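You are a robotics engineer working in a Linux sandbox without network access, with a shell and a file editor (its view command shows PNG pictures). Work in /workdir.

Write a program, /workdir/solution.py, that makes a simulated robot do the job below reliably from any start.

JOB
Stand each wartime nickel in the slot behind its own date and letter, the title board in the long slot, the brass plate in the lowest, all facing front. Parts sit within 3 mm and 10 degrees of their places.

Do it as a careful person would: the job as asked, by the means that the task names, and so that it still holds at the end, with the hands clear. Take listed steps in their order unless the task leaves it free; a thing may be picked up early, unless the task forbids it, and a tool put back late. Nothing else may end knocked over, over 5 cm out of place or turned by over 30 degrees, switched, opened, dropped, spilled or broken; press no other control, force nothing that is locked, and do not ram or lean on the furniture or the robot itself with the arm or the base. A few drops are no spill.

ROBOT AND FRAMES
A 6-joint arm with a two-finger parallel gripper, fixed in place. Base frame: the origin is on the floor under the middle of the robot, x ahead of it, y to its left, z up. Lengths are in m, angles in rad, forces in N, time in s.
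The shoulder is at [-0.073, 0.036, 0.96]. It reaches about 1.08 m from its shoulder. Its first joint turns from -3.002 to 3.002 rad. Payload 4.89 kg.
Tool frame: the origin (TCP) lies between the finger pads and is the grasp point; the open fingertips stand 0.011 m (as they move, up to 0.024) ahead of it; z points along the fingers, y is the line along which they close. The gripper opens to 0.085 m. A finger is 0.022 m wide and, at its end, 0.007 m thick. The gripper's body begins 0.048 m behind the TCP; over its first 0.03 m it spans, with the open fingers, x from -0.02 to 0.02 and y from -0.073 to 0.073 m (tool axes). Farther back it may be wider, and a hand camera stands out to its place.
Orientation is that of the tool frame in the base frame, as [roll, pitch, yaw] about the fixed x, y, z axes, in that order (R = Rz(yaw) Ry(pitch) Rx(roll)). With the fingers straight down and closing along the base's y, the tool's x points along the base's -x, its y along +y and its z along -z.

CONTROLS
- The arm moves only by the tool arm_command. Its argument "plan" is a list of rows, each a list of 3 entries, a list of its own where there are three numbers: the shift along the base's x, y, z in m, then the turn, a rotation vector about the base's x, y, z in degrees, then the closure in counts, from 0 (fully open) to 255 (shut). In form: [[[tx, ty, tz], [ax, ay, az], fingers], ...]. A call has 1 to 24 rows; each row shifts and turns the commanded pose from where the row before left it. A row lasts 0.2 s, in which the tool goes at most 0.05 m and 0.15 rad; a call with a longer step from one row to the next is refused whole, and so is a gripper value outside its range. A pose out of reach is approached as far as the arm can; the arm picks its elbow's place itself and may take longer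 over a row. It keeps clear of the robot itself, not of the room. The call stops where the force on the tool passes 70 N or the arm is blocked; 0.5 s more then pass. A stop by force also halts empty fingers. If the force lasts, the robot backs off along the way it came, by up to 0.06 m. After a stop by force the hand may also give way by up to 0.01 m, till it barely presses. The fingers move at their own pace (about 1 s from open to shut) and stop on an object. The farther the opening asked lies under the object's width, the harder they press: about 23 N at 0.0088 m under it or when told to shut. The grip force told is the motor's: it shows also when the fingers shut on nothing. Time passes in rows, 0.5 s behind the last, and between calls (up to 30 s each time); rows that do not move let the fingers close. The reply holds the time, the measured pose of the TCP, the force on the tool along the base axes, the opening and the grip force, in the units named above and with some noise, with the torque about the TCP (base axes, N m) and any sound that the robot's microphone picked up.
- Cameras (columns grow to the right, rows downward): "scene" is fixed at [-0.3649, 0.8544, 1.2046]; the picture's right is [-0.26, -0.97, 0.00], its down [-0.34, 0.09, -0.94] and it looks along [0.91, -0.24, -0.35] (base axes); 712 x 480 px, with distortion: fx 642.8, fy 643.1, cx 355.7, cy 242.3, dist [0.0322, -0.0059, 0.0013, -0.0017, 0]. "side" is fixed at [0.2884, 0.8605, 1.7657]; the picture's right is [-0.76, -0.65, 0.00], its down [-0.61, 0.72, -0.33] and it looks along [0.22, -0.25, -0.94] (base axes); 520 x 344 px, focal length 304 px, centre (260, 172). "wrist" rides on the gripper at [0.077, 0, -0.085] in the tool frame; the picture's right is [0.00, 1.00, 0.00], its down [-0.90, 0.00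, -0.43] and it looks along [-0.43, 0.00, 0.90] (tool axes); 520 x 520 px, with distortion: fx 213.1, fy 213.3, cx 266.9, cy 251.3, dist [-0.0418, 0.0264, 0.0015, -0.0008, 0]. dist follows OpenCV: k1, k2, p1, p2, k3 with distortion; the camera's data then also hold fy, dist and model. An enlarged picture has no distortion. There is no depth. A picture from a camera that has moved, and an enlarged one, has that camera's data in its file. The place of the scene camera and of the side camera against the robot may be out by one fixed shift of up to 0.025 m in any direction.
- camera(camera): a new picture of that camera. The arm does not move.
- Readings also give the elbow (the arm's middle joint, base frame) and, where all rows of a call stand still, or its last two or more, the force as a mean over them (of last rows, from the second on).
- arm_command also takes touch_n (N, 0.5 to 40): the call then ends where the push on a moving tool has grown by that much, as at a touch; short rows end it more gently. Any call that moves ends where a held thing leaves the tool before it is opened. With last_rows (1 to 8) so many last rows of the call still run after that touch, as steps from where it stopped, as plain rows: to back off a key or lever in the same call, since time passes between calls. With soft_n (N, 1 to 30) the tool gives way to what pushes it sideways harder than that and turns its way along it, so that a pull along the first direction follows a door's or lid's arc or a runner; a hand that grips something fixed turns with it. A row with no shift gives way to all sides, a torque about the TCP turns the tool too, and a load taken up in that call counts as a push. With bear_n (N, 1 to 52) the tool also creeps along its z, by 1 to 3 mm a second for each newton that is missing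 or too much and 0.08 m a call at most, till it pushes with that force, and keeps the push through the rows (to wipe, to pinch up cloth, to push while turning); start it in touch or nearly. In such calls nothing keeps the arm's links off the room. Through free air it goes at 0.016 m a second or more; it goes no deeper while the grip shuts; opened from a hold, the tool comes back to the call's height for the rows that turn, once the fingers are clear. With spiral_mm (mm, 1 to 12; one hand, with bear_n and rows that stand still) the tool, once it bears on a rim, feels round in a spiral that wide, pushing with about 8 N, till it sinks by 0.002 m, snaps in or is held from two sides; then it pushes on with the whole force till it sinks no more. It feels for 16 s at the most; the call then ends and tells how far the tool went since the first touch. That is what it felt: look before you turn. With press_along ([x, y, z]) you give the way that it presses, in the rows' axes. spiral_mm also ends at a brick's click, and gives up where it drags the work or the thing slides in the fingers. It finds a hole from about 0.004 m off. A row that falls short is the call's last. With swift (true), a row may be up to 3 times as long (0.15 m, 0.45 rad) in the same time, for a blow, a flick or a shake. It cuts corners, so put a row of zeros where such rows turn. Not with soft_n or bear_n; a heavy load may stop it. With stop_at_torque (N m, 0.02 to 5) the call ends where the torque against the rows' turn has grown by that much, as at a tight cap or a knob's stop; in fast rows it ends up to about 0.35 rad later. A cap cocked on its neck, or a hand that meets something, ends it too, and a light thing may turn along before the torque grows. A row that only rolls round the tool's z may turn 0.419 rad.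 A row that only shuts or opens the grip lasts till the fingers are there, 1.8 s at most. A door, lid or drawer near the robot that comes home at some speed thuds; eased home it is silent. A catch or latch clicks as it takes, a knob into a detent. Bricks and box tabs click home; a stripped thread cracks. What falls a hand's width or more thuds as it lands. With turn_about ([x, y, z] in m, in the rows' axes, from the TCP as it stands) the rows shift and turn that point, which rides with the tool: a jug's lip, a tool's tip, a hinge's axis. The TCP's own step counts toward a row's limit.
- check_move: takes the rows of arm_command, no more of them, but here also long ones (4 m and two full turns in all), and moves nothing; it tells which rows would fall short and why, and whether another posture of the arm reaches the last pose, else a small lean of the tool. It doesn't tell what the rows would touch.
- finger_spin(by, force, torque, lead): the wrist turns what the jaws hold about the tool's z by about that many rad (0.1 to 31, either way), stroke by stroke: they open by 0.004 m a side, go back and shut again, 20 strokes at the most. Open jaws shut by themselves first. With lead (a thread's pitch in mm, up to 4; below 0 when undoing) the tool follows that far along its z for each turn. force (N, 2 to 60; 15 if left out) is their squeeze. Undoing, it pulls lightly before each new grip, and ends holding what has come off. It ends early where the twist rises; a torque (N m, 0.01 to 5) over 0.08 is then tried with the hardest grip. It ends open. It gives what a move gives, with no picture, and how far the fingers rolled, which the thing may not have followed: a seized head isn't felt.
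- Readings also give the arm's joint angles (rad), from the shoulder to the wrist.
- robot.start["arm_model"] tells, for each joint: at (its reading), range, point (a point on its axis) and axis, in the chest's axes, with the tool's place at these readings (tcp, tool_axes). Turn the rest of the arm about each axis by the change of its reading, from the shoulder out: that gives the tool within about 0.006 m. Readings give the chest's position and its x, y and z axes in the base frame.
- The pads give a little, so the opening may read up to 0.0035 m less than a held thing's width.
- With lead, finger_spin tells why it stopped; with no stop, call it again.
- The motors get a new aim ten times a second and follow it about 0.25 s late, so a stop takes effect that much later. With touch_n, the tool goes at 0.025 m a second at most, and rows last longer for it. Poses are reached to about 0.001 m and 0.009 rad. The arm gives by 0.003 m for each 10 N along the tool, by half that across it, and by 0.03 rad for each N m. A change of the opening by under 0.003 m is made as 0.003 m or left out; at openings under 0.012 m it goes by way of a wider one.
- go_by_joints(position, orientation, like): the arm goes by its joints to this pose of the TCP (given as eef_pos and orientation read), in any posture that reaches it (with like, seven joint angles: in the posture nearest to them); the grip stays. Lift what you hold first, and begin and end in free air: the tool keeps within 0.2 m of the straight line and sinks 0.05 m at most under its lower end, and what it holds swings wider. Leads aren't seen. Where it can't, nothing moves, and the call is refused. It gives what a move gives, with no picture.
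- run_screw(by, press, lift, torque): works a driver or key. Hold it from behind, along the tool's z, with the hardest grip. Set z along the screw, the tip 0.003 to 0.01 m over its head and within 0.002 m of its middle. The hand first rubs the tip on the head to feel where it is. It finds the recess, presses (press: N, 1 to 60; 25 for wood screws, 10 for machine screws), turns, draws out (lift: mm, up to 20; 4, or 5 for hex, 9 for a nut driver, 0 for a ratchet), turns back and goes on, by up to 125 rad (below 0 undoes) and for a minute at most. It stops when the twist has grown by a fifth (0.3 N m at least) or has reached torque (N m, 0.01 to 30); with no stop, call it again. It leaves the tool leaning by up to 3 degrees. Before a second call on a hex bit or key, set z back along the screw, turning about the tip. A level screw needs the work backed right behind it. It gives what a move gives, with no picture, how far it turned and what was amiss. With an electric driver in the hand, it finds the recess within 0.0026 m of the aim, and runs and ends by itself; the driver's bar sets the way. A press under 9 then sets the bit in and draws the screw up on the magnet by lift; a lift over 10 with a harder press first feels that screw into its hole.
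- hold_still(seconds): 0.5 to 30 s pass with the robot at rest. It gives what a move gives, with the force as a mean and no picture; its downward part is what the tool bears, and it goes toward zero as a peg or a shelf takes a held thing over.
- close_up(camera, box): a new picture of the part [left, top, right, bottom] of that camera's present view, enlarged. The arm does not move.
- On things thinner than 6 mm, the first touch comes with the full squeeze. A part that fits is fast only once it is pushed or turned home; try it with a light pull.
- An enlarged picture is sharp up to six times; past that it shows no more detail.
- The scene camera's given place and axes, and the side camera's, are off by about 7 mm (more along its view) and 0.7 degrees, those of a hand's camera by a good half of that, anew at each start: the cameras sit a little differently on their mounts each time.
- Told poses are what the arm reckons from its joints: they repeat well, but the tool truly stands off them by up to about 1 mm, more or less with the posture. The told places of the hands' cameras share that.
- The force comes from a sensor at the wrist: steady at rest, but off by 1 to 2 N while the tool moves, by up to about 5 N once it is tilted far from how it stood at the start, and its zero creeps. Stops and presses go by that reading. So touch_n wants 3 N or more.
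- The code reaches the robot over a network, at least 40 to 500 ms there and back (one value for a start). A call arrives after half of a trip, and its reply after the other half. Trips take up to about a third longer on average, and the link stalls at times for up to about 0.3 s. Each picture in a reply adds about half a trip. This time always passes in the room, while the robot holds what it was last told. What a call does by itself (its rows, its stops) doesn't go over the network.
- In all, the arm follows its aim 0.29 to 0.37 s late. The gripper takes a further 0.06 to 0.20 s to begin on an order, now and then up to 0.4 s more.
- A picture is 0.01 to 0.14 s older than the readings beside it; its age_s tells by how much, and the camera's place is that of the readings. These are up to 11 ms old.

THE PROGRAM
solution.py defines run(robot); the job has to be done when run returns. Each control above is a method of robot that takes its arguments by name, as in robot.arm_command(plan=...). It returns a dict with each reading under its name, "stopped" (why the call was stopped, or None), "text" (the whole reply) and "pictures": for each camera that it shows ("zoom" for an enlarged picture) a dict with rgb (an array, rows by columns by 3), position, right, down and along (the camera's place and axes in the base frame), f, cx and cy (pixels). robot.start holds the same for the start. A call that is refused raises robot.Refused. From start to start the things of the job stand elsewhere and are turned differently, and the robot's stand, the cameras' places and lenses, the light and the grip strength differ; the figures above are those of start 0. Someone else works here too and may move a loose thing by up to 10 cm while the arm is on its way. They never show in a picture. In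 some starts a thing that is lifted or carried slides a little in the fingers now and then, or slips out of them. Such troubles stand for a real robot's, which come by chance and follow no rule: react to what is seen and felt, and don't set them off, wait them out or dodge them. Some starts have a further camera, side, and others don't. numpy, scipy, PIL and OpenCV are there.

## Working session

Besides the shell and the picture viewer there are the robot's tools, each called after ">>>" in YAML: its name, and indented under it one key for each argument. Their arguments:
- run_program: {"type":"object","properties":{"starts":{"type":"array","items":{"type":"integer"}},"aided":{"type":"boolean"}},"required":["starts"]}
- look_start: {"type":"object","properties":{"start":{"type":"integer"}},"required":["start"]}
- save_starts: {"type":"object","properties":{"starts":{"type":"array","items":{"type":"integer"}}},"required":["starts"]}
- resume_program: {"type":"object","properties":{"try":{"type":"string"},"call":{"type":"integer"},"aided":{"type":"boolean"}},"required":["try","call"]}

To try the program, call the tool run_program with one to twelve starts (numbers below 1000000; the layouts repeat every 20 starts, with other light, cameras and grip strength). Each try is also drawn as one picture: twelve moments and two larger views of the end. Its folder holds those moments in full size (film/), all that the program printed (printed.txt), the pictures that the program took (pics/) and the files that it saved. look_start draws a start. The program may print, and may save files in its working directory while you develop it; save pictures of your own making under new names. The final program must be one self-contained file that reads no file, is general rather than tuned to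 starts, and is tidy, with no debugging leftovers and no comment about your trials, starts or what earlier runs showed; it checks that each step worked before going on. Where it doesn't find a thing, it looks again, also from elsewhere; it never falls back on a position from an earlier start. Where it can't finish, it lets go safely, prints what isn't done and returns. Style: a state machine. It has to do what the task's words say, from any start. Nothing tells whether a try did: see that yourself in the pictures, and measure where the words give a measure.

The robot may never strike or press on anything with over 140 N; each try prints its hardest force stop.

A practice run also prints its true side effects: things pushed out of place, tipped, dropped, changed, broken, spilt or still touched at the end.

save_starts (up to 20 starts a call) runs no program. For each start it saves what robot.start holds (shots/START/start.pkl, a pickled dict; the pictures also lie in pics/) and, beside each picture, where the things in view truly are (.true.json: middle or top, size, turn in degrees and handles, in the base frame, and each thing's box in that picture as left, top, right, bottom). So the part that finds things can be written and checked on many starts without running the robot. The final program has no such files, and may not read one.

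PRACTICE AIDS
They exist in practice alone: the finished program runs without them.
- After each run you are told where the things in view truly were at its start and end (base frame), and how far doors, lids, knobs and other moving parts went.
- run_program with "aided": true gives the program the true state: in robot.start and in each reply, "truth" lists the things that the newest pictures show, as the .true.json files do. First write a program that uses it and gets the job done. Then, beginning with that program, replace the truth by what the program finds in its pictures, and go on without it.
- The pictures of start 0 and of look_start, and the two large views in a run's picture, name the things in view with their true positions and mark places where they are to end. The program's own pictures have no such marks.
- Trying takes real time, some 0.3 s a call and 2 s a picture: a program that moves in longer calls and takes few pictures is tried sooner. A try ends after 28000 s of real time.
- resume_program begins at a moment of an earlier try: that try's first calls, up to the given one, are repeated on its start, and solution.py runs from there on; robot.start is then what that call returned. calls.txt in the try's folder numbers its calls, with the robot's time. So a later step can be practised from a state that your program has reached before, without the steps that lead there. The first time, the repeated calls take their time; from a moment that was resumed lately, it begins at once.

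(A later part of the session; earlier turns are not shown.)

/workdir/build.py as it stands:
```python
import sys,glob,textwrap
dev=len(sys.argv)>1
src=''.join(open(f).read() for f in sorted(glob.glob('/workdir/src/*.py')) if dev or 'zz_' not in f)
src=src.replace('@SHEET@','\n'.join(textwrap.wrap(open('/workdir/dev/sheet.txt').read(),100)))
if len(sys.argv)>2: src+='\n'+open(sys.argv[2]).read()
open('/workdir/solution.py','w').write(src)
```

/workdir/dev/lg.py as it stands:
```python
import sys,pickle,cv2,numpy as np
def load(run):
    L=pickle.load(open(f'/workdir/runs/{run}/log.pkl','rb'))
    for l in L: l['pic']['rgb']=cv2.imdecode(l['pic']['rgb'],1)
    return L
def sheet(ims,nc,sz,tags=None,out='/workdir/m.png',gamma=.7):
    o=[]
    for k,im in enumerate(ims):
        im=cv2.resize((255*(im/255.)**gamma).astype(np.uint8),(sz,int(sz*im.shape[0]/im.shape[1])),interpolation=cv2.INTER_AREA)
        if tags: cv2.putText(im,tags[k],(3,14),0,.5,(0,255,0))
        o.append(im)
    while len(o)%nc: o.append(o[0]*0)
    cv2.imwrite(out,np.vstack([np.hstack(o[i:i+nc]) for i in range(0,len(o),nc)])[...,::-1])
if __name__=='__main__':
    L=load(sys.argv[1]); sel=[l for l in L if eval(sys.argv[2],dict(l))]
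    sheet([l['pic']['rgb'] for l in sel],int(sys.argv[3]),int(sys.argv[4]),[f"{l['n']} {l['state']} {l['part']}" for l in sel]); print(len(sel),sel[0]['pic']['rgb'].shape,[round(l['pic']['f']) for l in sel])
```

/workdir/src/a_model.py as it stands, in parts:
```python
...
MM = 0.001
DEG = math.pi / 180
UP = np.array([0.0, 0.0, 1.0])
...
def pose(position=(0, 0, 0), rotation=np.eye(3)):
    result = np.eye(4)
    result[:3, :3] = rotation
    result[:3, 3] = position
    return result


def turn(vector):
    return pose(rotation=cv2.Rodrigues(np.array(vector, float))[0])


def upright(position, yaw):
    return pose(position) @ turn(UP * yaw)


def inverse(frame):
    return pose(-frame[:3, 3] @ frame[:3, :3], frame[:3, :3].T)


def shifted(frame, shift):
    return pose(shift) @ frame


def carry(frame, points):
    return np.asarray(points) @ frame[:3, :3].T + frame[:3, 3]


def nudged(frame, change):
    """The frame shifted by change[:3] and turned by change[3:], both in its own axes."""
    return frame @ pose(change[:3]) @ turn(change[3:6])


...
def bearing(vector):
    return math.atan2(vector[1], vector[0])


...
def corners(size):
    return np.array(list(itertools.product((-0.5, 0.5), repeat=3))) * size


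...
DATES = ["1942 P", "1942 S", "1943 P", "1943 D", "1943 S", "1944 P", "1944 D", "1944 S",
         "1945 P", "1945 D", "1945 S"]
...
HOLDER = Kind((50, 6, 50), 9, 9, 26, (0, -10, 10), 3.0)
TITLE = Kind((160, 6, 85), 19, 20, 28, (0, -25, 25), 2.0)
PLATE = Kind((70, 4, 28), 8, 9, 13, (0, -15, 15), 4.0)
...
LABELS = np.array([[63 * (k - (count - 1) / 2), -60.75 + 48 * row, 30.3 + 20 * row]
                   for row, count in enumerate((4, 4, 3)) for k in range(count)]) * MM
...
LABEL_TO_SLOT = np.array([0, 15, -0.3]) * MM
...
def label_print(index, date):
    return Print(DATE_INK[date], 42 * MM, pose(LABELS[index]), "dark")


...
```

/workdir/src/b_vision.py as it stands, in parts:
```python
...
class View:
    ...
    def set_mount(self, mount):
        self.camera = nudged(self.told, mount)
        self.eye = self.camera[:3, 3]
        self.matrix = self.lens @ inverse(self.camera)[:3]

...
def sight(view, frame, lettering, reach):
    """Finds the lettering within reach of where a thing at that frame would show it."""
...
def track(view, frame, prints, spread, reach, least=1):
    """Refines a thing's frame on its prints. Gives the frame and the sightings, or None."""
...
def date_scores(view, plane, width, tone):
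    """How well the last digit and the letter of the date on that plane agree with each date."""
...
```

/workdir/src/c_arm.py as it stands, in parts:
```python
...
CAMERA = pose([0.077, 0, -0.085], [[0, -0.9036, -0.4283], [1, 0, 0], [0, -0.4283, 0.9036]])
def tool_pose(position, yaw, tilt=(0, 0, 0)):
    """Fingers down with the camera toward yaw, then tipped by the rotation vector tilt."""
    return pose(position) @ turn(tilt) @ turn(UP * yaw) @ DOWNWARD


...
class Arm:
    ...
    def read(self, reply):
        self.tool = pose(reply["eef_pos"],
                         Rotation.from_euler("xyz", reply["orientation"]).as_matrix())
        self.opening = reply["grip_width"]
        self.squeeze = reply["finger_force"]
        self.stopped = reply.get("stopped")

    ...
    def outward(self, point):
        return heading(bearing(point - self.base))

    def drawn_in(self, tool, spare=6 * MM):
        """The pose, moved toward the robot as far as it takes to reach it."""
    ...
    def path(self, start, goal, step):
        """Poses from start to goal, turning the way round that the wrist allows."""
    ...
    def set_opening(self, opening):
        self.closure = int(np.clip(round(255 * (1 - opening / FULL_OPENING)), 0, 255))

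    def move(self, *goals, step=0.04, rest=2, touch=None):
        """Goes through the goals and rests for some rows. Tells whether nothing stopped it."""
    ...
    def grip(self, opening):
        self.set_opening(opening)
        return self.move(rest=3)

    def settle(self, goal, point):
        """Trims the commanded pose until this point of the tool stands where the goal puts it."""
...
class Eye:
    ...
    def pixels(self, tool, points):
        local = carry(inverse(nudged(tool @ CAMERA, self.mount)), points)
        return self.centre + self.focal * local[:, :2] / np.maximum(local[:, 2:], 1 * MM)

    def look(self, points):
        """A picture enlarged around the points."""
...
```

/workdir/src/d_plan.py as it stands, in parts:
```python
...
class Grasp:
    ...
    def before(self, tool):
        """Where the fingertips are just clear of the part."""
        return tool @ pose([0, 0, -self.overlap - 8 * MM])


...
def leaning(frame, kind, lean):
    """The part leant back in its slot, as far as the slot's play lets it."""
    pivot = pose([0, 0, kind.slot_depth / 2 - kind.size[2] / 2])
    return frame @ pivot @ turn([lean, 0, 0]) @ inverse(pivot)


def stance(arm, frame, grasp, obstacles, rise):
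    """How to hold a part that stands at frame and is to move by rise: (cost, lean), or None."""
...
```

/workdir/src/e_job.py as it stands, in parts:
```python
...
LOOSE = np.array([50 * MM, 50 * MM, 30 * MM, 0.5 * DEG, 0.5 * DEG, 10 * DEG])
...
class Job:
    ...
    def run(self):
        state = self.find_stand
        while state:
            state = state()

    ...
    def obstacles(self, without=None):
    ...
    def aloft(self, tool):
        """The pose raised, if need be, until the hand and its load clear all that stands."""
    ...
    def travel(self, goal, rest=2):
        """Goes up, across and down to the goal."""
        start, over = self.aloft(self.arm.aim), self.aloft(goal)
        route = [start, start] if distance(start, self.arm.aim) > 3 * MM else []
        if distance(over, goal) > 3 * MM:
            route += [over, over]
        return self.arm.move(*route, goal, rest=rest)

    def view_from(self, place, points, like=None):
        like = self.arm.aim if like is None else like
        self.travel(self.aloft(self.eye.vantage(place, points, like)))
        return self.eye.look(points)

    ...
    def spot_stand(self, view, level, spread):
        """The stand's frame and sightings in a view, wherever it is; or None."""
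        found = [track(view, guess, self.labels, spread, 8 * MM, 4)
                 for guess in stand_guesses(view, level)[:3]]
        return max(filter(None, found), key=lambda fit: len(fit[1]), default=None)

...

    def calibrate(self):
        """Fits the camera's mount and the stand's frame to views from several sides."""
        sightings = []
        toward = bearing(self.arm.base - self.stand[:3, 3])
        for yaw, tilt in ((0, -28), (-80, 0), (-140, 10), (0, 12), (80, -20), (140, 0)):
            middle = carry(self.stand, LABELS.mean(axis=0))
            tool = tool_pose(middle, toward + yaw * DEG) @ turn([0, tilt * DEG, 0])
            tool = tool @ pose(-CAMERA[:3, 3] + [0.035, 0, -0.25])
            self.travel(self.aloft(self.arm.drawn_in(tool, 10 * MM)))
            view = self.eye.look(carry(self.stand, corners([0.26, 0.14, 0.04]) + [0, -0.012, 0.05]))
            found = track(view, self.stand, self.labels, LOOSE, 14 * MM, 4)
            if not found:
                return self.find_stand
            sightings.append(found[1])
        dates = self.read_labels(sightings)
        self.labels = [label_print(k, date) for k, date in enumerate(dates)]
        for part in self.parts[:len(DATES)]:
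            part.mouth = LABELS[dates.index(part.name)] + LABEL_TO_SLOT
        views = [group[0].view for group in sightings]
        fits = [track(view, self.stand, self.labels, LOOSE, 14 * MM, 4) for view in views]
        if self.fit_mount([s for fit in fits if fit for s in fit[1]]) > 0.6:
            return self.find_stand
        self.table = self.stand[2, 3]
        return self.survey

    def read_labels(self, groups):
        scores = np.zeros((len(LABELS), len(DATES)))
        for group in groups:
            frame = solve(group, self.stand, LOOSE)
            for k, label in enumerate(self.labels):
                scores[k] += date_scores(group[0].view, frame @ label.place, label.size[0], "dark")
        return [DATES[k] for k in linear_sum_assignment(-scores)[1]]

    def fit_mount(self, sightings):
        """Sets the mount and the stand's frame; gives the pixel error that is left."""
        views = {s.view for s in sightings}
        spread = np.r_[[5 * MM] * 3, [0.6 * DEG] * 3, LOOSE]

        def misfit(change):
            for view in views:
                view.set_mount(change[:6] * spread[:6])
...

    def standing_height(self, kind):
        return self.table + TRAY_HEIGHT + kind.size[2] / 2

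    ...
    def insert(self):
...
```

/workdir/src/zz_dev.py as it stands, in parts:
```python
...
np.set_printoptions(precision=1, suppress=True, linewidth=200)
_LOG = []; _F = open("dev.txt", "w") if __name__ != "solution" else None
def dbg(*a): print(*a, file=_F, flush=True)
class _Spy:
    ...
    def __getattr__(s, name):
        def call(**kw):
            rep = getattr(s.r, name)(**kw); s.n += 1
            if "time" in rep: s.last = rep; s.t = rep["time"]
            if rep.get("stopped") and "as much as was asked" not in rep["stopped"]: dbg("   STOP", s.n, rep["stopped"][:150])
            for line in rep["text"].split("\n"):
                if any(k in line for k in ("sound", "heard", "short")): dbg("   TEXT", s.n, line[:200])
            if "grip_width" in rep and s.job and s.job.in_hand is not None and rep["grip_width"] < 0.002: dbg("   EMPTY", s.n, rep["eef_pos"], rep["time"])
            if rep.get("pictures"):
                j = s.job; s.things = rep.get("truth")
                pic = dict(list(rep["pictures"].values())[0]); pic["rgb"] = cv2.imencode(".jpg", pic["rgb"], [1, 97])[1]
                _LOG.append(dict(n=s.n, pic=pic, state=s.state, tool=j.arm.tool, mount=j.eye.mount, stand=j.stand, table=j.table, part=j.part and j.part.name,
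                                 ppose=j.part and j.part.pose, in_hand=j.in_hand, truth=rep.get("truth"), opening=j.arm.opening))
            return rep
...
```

View /workdir/m.png

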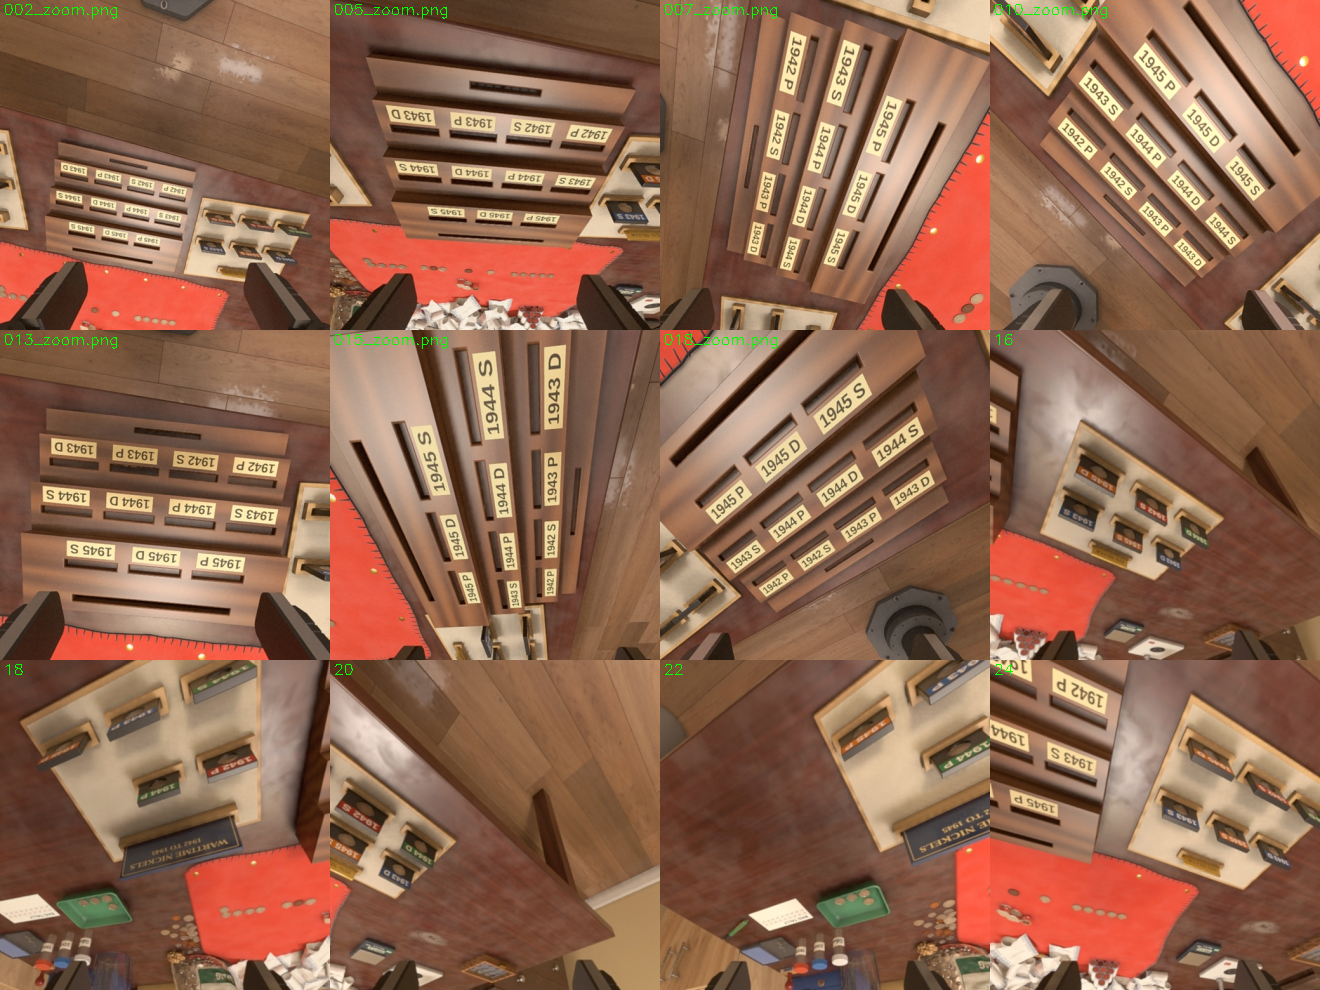

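```bash
cd /workdir
python3 - <<'E'
s=open('src/e_job.py').read()
a=s.index('    def calibrate(self):'); b=s.index('    def standing_height')
s=s[:a]+'''    def calibrate(self):
        """Fits the camera's mount and the stand's frame to views from several sides."""
        stances = ((0, -28), (-80, 0), (-140, 10), (0, 12), (80, -20), (140, 0))
        groups = []
        for yaw, tilt in stances * 2:
            middle = carry(self.stand, LABELS.mean(axis=0))
            tool = tool_pose(middle, bearing(self.arm.base - middle) + yaw * DEG)
            tool = tool @ turn([0, tilt * DEG, 0]) @ pose(-CAMERA[:3, 3] + [0.035, 0, -0.25])
            self.travel(self.aloft(self.arm.drawn_in(tool, 10 * MM)))
            view = self.eye.look(carry(self.stand, STAND_OUTLINE))
            found = (track(view, self.stand, self.labels, LOOSE, 10 * MM, 8)
                     or self.spot_stand(view, self.stand[2, 3], LOOSE))
            if found:
                groups.append(found[1])
                if self.fit_mount(sum(groups, []), found[0]) > 0.9:
                    groups = groups[-1:]
                    self.fit_mount(groups[0], found[0])
            if len(groups) == len(stances):
                break
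        if len(groups) < 3:
            return self.find_stand
        dates = self.read_labels([group[0].view for group in groups])
        self.labels = [label_print(k, date) for k, date in enumerate(dates)]
        for part in self.parts[:len(DATES)]:
            part.mouth = LABELS[dates.index(part.name)] + LABEL_TO_SLOT
        sightings = [sight(group[0].view, self.stand, label, 2 * MM)
                     for group in groups for label in self.labels]
        self.fit_mount([s for s in sightings if s], self.stand)
        self.table = self.stand[2, 3]
        return self.survey

    def read_labels(self, views):
        scores = sum(np.array([date_scores(view, self.stand @ label.place, label.size[0], "dark")
                               for label in self.labels]) for view in views)
        return [DATES[k] for k in linear_sum_assignment(-scores)[1]]

    def fit_mount(self, sightings, prior):
        """Sets the mount and the stand's frame; gives the worst view's error in pixels."""
        views = {s.view for s in sightings}
        spread = np.r_[[5 * MM] * 3, [0.6 * DEG] * 3, LOOSE]

        def misfit(change):
            for view in views:
                view.set_mount(change[:6] * spread[:6])
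            frame = nudged(prior, change[6:] * spread[6:])
            return np.concatenate([s.misfit(frame) / 0.3 for s in sightings] + [change])
        change = least_squares(misfit, np.zeros(12), loss="soft_l1", f_scale=2.0).x
        misfit(change)
        self.eye.mount = change[:6] * spread[:6]
        self.stand = nudged(prior, change[6:] * spread[6:])
        return max(np.median([np.abs(s.misfit(self.stand)).mean()
                              for s in sightings if s.view is view]) for view in views)

'''+s[b:]
s=s.replace('''FREE = ''','''STAND_OUTLINE = corners([0.26, 0.14, 0.04]) + [0, -0.012, 0.05]
FREE = ''')
open('src/e_job.py','w').write(s)
s=open('src/zz_dev.py').read()
s=s.replace('''            rep = getattr(s.r, name)(**kw); s.n += 1''','''            if s.n > 1100 or _time.time() - _T0 > 1500: raise SystemError("dev budget spent")
            rep = getattr(s.r, name)(**kw); s.n += 1''')
s=s.replace('''_LOG = [];''','''_T0 = _time.time(); _LOG = [];''')
s=s.replace('''        while state:
''','''        for _ in range(500):
            if not state: break
''')
open('src/zz_dev.py','w').write(s)
E
cat > dev/drops.py <<'E'

def _first(job):
    import random
    spy=job.robot; arm=job.arm
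    rng=random.Random(int(abs(spy.start["pictures"]["wrist"]["f"])*1000))
    fit0=job.fit_mount
    def fm(*a):
        e=fit0(*a); dbg("   fit",round(e,2),job.eye.mount*1000); return e
    job.fit_mount=fm
    def drops():
        things={}
        def upd(rep):
            for t in rep.get("truth") or []: things[(t["name"],tuple(np.round(t["centre"],2)))]=t
        upd(spy.start)
        T=[t for t in things.values()]
        todo=[(HOLDER,t) for t in T if "holder" in t["name"]]; rng.shuffle(todo); todo=todo[:5]
        todo+=[(TITLE,t) for t in T if "title" in t["name"]]+[(PLATE,t) for t in T if "plate" in t["name"]]
        for kind,t in todo:
            part=[p for p in job.parts if p.kind is kind][0]; job.part=part
            F=upright(t["centre"],t["yaw"]*DEG)
            spy.state="stand "+t["name"]
            for dx in (-0.07,0.07):
                job.view_from(carry(F,[dx,-0.12,0.19]),carry(F,corners(kind.size+.03)))
            c=[u for u in spy.things if u["name"]==t["name"]]
            if not c: continue
            t=min(c,key=lambda u:np.linalg.norm(np.array(u["centre"])-t["centre"]))
            if t["tilt"]>3: continue
            F=upright(t["centre"],t["yaw"]*DEG)
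            g=next((g for g in job.grasps[kind] if stance(arm,F,g,job.obstacles(),0.03)),None)
            if not g: continue
            goal=leaning(F,kind,stance(arm,F,g,job.obstacles(),0.03)[1])@g.tool
            arm.set_opening(g.opening); job.travel(g.before(goal)); arm.settle(g.before(goal),[0,0,.015])
            if not arm.move(goal,step=.006,touch=5): continue
            arm.grip(max(0,g.width-.012)); arm.move(shifted(arm.aim,UP*.025),step=.006,rest=0)
            top=arm.drawn_in(shifted(goal,UP*.11)); to=job.stand[:3,3]-F[:3,3]; to[2]=0
            mode=rng.random()
            if mode<.5: arm.move(arm.drawn_in(shifted(goal,UP*rng.uniform(.05,.11)+np.array([rng.gauss(0,.004),rng.gauss(0,.004),0]))))
            else: arm.move(top,arm.drawn_in(shifted(top,to*rng.uniform(.05,1.0)**2)))
            at=(arm.tool@inverse(g.tool))[:3,3].copy(); at[2]=job.table+.02
            arm.set_opening(g.width+.008)
            arm.move(arm.drawn_in(shifted(arm.aim,UP*.01+to/np.linalg.norm(to)*rng.choice([0,.03,.08]))),step=.02,rest=3)
            arm.set_opening(.085)
            o=arm.outward(at); s=np.cross(UP,o); spy.state="drop "+t["name"]
            for r,a in ((-.13,0),(-.04,.11),(.06,0),(-.04,-.11)):
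                job.view_from(at+r*o+a*s+UP*.23,carry(upright(at,bearing(o)),corners([.2,.2,0])*(1.35 if kind is TITLE else 1)))
            c=[u for u in spy.things if u["name"]==t["name"] and np.linalg.norm(np.array(u["centre"])-at)<.2]
            c=sorted(c,key=lambda u:np.linalg.norm(np.array(u["centre"])-at))
            dbg("DROP",t["name"],round(mode,2),at*1000,[(u["centre"],u["yaw"],u["tilt"]) for u in c[:1]+[u for u in c[1:] if u["tilt"]>3]])
    drops.__name__="drops"
    job.survey=drops
    return job.find_stand
E
python3 build.py dev dev/drops.py
```

```text
(no output)
```

>>> run_program:
  starts: [2,8,9,11,12,16]
  aided: true

```text
start 2: the program ran to its end; ended at 373 s after 181 calls; force stops 0; side effects: wnd on the floor; picture: runs/011_start2/film.png
truly, at the start (base frame, m): stepped coin stand middle [0.535, 0.632, 0.795], turned -42.0 degrees; wartime nickel holder middle [0.722, 0.465, 0.793], turned -37.0 degrees; wartime nickel holder middle [0.31, 0.8, 0.793], turned -39.0 degrees; wartime nickel holder middle [0.746, 0.364, 0.793], turned -37.0 degrees; wartime nickel holder middle [0.29, 0.902, 0.793], turned -39.0 degrees; wartime nickel holder middle [0.414, 0.8, 0.793], turned -39.0 degrees; wartime nickel holder middle [0.786, 0.417, 0.793], turned -37.0 degrees; wartime nickel holder middle [0.249, 0.851, 0.793], turned -39.0 degrees; wartime nickel holder middle [0.682, 0.412, 0.793], turned -37.0 degrees; wartime nickel holder middle [0.81, 0.316, 0.793], turned -37.0 degrees; wartime nickel holder middle [0.372, 0.749, 0.793], turned -39.0 degrees; wartime nickel holder middle [0.352, 0.851, 0.793], turned -39.0 degrees; title board middle [0.828, 0.473, 0.81], turned -37.0 degrees; brass plate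 middle [0.397, 0.905, 0.782], turned -39.0 degrees; first nickel board middle [0.354, 0.852, 0.768], turned -39.0 degrees
truly, at the end (base frame, m): stepped coin stand middle [0.535, 0.632, 0.795], turned -42.0 degrees; wartime nickel holder middle [0.71, 0.448, 0.785], turned -37.0 degrees; wartime nickel holder middle [0.311, 0.8, 0.793], turned -39.0 degrees; wartime nickel holder middle [0.746, 0.363, 0.793], turned -37.0 degrees; wartime nickel holder middle [0.291, 0.902, 0.793], turned -39.0 degrees; wartime nickel holder middle [0.413, 0.808, 0.802], turned -39.0 degrees; wartime nickel holder middle [0.854, 0.366, 0.793], turned 143.0 degrees; wartime nickel holder middle [-0.897, 0.419, 0.003], turned -148.0 degrees; wartime nickel holder middle [0.68, 0.409, 0.793], turned -37.0 degrees; wartime nickel holder middle [0.693, 0.428, 0.786], turned -37.0 degrees; wartime nickel holder middle [0.373, 0.749, 0.793], turned -39.0 degrees; wartime nickel holder middle [0.352, 0.851, 0.793], turned -39.0 degrees; title board middle [0.741, 0.501, 0.81], turned -37.0 degrees; brass plate middle [0.41, 0.855, 0.782], turned -47.0 degrees; first nickel board middle [0.354, 0.853, 0.768], turned -39.0 degrees; nickel middle [0.623, 0.995, 0.763], turned 30.0 degrees

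start 8: the program ran to its end; ended at 360 s after 173 calls; force stops 0; side effects: none; picture: runs/011_start8/film.png
truly, at the start (base frame, m): stepped coin stand middle [0.568, 0.57, 0.795], turned -41.0 degrees; wartime nickel holder middle [0.725, 0.402, 0.793], turned -47.0 degrees; wartime nickel holder middle [0.305, 0.745, 0.793], turned -56.0 degrees; wartime nickel holder middle [0.731, 0.298, 0.793], turned -47.0 degrees; wartime nickel holder middle [0.315, 0.848, 0.793], turned -56.0 degrees; wartime nickel holder middle [0.405, 0.716, 0.793], turned -56.0 degrees; wartime nickel holder middle [0.78, 0.343, 0.793], turned -47.0 degrees; wartime nickel holder middle [0.26, 0.811, 0.793], turned -56.0 degrees; wartime nickel holder middle [0.677, 0.357, 0.793], turned -47.0 degrees; wartime nickel holder middle [0.785, 0.24, 0.793], turned -47.0 degrees; wartime nickel holder middle [0.35, 0.678, 0.793], turned -56.0 degrees; wartime nickel holder middle [0.36, 0.782, 0.793], turned -56.0 degrees; title board middle [0.831, 0.39, 0.81], turned -47.0 degrees; brass plate middle [0.418, 0.821, 0.782], turned -56.0 degrees; second nickel board middle [0.781, 0.344, 0.774], turned -47.0 degrees
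truly, at the end (base frame, m): stepped coin stand middle [0.568, 0.57, 0.795], turned -41.0 degrees; wartime nickel holder middle [0.71, 0.388, 0.783], turned -47.0 degrees; wartime nickel holder middle [0.308, 0.746, 0.793], turned -56.0 degrees; wartime nickel holder middle [0.73, 0.297, 0.793], turned -47.0 degrees; wartime nickel holder middle [0.315, 0.848, 0.793], turned -56.0 degrees; wartime nickel holder middle [0.412, 0.717, 0.802], turned -56.0 degrees; wartime nickel holder middle [0.844, 0.272, 0.793], turned 130.0 degrees; wartime nickel holder middle [0.277, 0.705, 0.769], turned 131.0 degrees; wartime nickel holder middle [0.674, 0.354, 0.793], turned -47.0 degrees; wartime nickel holder middle [0.69, 0.361, 0.791], turned -47.0 degrees; wartime nickel holder middle [0.35, 0.678, 0.793], turned -56.0 degrees; wartime nickel holder middle [0.36, 0.782, 0.793], turned -56.0 degrees; title board middle [0.774, 0.423, 0.81], turned -46.0 degrees; brass plate middle [0.4, 0.907, 0.769], turned 144.0 degrees; first nickel board middle [0.361, 0.783, 0.768], turned -56.0 degrees; nickel middle [0.679, 0.874, 0.763], turned 40.0 degrees
truly, parts that move: coin case lid turns from 0 (shut) to 105 (open) degrees: -0 at the start, -0 to -0 on the way, -0 at the end

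start 9: the program ran to its end; ended at 344 s after 155 calls; force stops 0; side effects: none; picture: runs/011_start9/film.png
truly, at the start (base frame, m): stepped coin stand middle [0.469, 0.517, 0.795], turned -44.0 degrees; wartime nickel holder middle [0.627, 0.371, 0.793], turned -55.0 degrees; wartime nickel holder middle [0.186, 0.734, 0.793], turned -55.0 degrees; wartime nickel holder middle [0.618, 0.268, 0.793], turned -55.0 degrees; wartime nickel holder middle [0.194, 0.838, 0.793], turned -55.0 degrees; wartime nickel holder middle [0.286, 0.707, 0.793], turned -55.0 degrees; wartime nickel holder middle [0.672, 0.305, 0.793], turned -55.0 degrees; wartime nickel holder middle [0.14, 0.8, 0.793], turned -55.0 degrees; wartime nickel holder middle [0.572, 0.334, 0.793], turned -55.0 degrees; wartime nickel holder middle [0.663, 0.202, 0.793], turned -55.0 degrees; wartime nickel holder middle [0.232, 0.669, 0.793], turned -55.0 degrees; wartime nickel holder middle [0.24, 0.772, 0.793], turned -55.0 degrees; title board middle [0.73, 0.345, 0.81], turned -55.0 degrees; brass plate middle [0.297, 0.812, 0.782], turned -55.0 degrees; second nickel board middle [0.674, 0.307, 0.774], turned -55.0 degrees
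truly, at the end (base frame, m): stepped coin stand middle [0.469, 0.517, 0.795], turned -44.0 degrees; wartime nickel holder middle [0.622, 0.368, 0.793], turned -55.0 degrees; wartime nickel holder middle [0.187, 0.735, 0.793], turned -55.0 degrees; wartime nickel holder middle [0.616, 0.267, 0.793], turned -55.0 degrees; wartime nickel holder middle [0.195, 0.839, 0.793], turned -55.0 degrees; wartime nickel holder middle [0.301, 0.7, 0.802], turned -56.0 degrees; wartime nickel holder middle [0.732, 0.21, 0.793], turned 124.0 degrees; wartime nickel holder middle [0.099, 0.77, 0.768], turned -66.0 degrees; wartime nickel holder middle [0.57, 0.332, 0.793], turned -55.0 degrees; wartime nickel holder middle [0.606, 0.342, 0.776], turned -56.0 degrees; wartime nickel holder middle [0.233, 0.67, 0.793], turned -55.0 degrees; wartime nickel holder middle [0.241, 0.773, 0.793], turned -55.0 degrees; title board middle [0.663, 0.344, 0.799], turned -67.0 degrees; brass plate middle [0.35, 0.724, 0.782], turned -56.0 degrees; first nickel board middle [0.243, 0.774, 0.768], turned -55.0 degrees; nickel middle [0.592, 0.823, 0.763], turned 35.0 degrees

start 11: the program ran to its end; ended at 367 s after 175 calls; force stops 0; side effects: none; picture: runs/011_start11/film.png
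truly, at the start (base frame, m): stepped coin stand middle [0.529, 0.64, 0.796], turned 61.0 degrees; wartime nickel holder middle [0.662, 0.493, 0.793], turned -47.0 degrees; wartime nickel holder middle [0.247, 0.791, 0.793], turned -43.0 degrees; wartime nickel holder middle [0.669, 0.39, 0.793], turned -47.0 degrees; wartime nickel holder middle [0.232, 0.893, 0.793], turned -43.0 degrees; wartime nickel holder middle [0.35, 0.785, 0.793], turned -43.0 degrees; wartime nickel holder middle [0.717, 0.435, 0.793], turned -47.0 degrees; wartime nickel holder middle [0.188, 0.845, 0.793], turned -43.0 degrees; wartime nickel holder middle [0.614, 0.448, 0.793], turned -47.0 degrees; wartime nickel holder middle [0.724, 0.331, 0.793], turned -47.0 degrees; wartime nickel holder middle [0.306, 0.737, 0.793], turned -43.0 degrees; wartime nickel holder middle [0.291, 0.839, 0.793], turned -43.0 degrees; title board middle [0.768, 0.483, 0.81], turned -47.0 degrees; brass plate middle [0.338, 0.891, 0.782], turned -43.0 degrees
truly, at the end (base frame, m): stepped coin stand middle [0.529, 0.64, 0.796], turned 61.0 degrees; wartime nickel holder middle [0.648, 0.483, 0.778], turned -45.0 degrees; wartime nickel holder middle [0.247, 0.79, 0.793], turned -43.0 degrees; wartime nickel holder middle [0.67, 0.39, 0.793], turned -47.0 degrees; wartime nickel holder middle [0.232, 0.893, 0.793], turned -43.0 degrees; wartime nickel holder middle [0.363, 0.779, 0.802], turned -45.0 degrees; wartime nickel holder middle [0.728, 0.425, 0.799], turned -47.0 degrees; wartime nickel holder middle [0.207, 0.762, 0.768], turned 147.0 degrees; wartime nickel holder middle [0.613, 0.447, 0.793], turned -47.0 degrees; wartime nickel holder middle [0.636, 0.444, 0.792], turned -44.0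 degrees; wartime nickel holder middle [0.305, 0.737, 0.793], turned -43.0 degrees; wartime nickel holder middle [0.291, 0.839, 0.793], turned -43.0 degrees; title board middle [0.708, 0.52, 0.81], turned -47.0 degrees; brass plate middle [0.345, 0.864, 0.776], turned -61.0 degrees; first nickel board middle [0.292, 0.841, 0.768], turned -43.0 degrees; nickel middle [0.609, 0.945, 0.763], turned 40.0 degrees

start 12: the program ran to its end; ended at 331 s after 155 calls; force stops 0; side effects: none; picture: runs/011_start12/film.png
truly, at the start (base frame, m): stepped coin stand middle [0.485, 0.644, 0.795], turned -51.0 degrees; wartime nickel holder middle [0.655, 0.451, 0.793], turned -37.0 degrees; wartime nickel holder middle [0.248, 0.801, 0.793], turned -42.0 degrees; wartime nickel holder middle [0.678, 0.35, 0.793], turned -37.0 degrees; wartime nickel holder middle [0.232, 0.904, 0.793], turned -42.0 degrees; wartime nickel holder middle [0.351, 0.797, 0.793], turned -42.0 degrees; wartime nickel holder middle [0.718, 0.403, 0.793], turned -37.0 degrees; wartime nickel holder middle [0.188, 0.855, 0.793], turned -42.0 degrees; wartime nickel holder middle [0.615, 0.399, 0.793], turned -37.0 degrees; wartime nickel holder middle [0.742, 0.302, 0.793], turned -37.0 degrees; wartime nickel holder middle [0.307, 0.748, 0.793], turned -42.0 degrees; wartime nickel holder middle [0.292, 0.85, 0.793], turned -42.0 degrees; title board middle [0.761, 0.459, 0.81], turned -37.0 degrees; brass plate middle [0.338, 0.903, 0.782], turned -42.0 degrees
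truly, at the end (base frame, m): stepped coin stand middle [0.485, 0.644, 0.795], turned -51.0 degrees; wartime nickel holder middle [0.654, 0.451, 0.793], turned -37.0 degrees; wartime nickel holder middle [0.249, 0.801, 0.793], turned -42.0 degrees; wartime nickel holder middle [0.678, 0.35, 0.793], turned -37.0 degrees; wartime nickel holder middle [0.234, 0.903, 0.793], turned -42.0 degrees; wartime nickel holder middle [0.339, 0.774, 0.777], turned -44.0 degrees; wartime nickel holder middle [0.717, 0.403, 0.793], turned -37.0 degrees; wartime nickel holder middle [0.163, 0.817, 0.769], turned -50.0 degrees; wartime nickel holder middle [0.614, 0.398, 0.793], turned -37.0 degrees; wartime nickel holder middle [0.639, 0.435, 0.793], turned -37.0 degrees; wartime nickel holder middle [0.308, 0.747, 0.793], turned -42.0 degrees; wartime nickel holder middle [0.293, 0.85, 0.793], turned -42.0 degrees; title board middle [0.755, 0.464, 0.821], turned -37.0 degrees; brass plate middle [0.377, 0.82, 0.782], turned -51.0 degrees; first nickel board middle [0.294, 0.851, 0.768], turned -42.0 degrees; nickel middle [0.67, 0.882, 0.763], turned -45.0 degrees

start 16: the program ran to its end; ended at 329 s after 166 calls; force stops 0; side effects: none; picture: runs/011_start16/film.png
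truly, at the start (base frame, m): stepped coin stand middle [0.521, 0.516, 0.795], turned -43.0 degrees; wartime nickel holder middle [0.698, 0.373, 0.793], turned -47.0 degrees; wartime nickel holder middle [0.247, 0.71, 0.793], turned -52.0 degrees; wartime nickel holder middle [0.704, 0.27, 0.793], turned -47.0 degrees; wartime nickel holder middle [0.25, 0.814, 0.793], turned -52.0 degrees; wartime nickel holder middle [0.348, 0.688, 0.793], turned -52.0 degrees; wartime nickel holder middle [0.752, 0.315, 0.793], turned -47.0 degrees; wartime nickel holder middle [0.198, 0.773, 0.793], turned -52.0 degrees; wartime nickel holder middle [0.649, 0.329, 0.793], turned -47.0 degrees; wartime nickel holder middle [0.758, 0.211, 0.793], turned -47.0 degrees; wartime nickel holder middle [0.296, 0.647, 0.793], turned -52.0 degrees; wartime nickel holder middle [0.299, 0.751, 0.793], turned -52.0 degrees; title board middle [0.804, 0.362, 0.81], turned -47.0 degrees; brass plate middle [0.354, 0.794, 0.782], turned -52.0 degrees; second nickel board middle [0.754, 0.316, 0.774], turned -47.0 degrees
truly, at the end (base frame, m): stepped coin stand middle [0.521, 0.516, 0.795], turned -43.0 degrees; wartime nickel holder middle [0.666, 0.363, 0.784], turned -59.0 degrees; wartime nickel holder middle [0.248, 0.711, 0.793], turned -52.0 degrees; wartime nickel holder middle [0.704, 0.27, 0.793], turned -47.0 degrees; wartime nickel holder middle [0.25, 0.815, 0.793], turned -52.0 degrees; wartime nickel holder middle [0.325, 0.669, 0.776], turned -53.0 degrees; wartime nickel holder middle [0.778, 0.308, 0.779], turned -118.0 degrees; wartime nickel holder middle [0.162, 0.743, 0.768], turned -60.0 degrees; wartime nickel holder middle [0.648, 0.327, 0.793], turned -47.0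 degrees; wartime nickel holder middle [0.689, 0.332, 0.776], turned -49.0 degrees; wartime nickel holder middle [0.297, 0.648, 0.793], turned -52.0 degrees; wartime nickel holder middle [0.3, 0.752, 0.793], turned -52.0 degrees; title board middle [0.775, 0.431, 0.784], turned -47.0 degrees; brass plate middle [0.395, 0.77, 0.775], turned -60.0 degrees; nickel middle [0.587, 0.889, 0.763], turned 30.0 degrees; nickel middle [0.605, 0.874, 0.763], turned 25.0 degrees
truly, parts that move: coin case lid turns from 0 (shut) to 105 (open) degrees: -0 at the start, -0 to -0 on the way, -0 at the end
```

```bash
cd /workdir; grep -h "fit\|calibrate" runs/011_start2/dev.txt | cut -c1-150; grep -h "calibrate" runs/011_start{8,9,11,12,16}/dev.txt | cut -c1-120; python3 - <<'E'
import sys; sys.path.insert(0,'dev')
from lg import *
ims=[];tags=[]
for s,ks in ((16,(0,1,5)),(9,(0,5)),(8,(6,))):
    L=[l for l in load(f'011_start{s}') if l['state'].startswith('drop')]
    for k in ks:
        for l in L[4*k:4*k+4]: ims.append(l['pic']['rgb']); tags.append(f"{s} {k}")
ims=[ims[i] for i in range(len(ims))]
sheet(ims[:12],4,350,tags[:12],gamma=1); sheet(ims[12:],4,350,tags[12:],out='m2.png',gamma=1)
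E
```

```text
   fit 0.13 [ 0.   0.  -0.   0.1 -0.1 -0.1]
   fit 0.15 [-2.5  8.8  8.1 -0.6 -0.1 -1.4]
   fit 0.17 [ -1.6   3.4  13.   -6.2  13.5 -24.7]
   fit 0.2 [ -0.6   4.2  13.4  -2.1   5.1 -12.7]
   fit 0.24 [ -0.5   4.4  13.5  -1.1   4.6 -11.7]
   fit 0.27 [ -0.5   4.3  13.4  -1.7   4.5 -11.6]
   fit 0.2 [ -0.5   4.2  13.3  -2.2   4.4 -11.5]
[2-14 t28 c2.9] calibrate mount[ -0.5   4.2  13.3  -2.2   4.4 -11.5] table 0.7597 err[-0.8  0.2 -0.3] yaw0.1 tilt0 [534.5 632.6 759.7] -41.86
[2-14 t28 c2.5] calibrate mount[ 1.7 -0.5 -3.5 -6.6 -5.6 -3.1] table 0.7604 err[1.  0.3 0.4] yaw-0.2 tilt0 [568.9 569.6 
[2-14 t30 c2.8] calibrate mount[ 4.2 -6.   8.6 -4.8 -1.  -7.1] table 0.7608 err[-2.   0.6  0.8] yaw0.6 tilt0 [467.9 518.
[2-14 t30 c3.0] calibrate mount[  2.1  -1.5 -11.2  -4.4   4.9  -1.5] table 0.7619 err[ 1.5 -0.4  0.9] yaw0.2 tilt1 [530.
[2-14 t31 c2.5] calibrate mount[ 1.2  0.3 -5.  13.7 -1.  -5.9] table 0.7597 err[-0.3 -1.2 -0.3] yaw0.0 tilt0 [483.8 643.
[2-14 t29 c2.7] calibrate mount[ -1.2  -1.6  -5.9   4.    6.4 -13. ] table 0.7605 err[-0.4 -1.3  0.5] yaw1.0 tilt0 [519.
```

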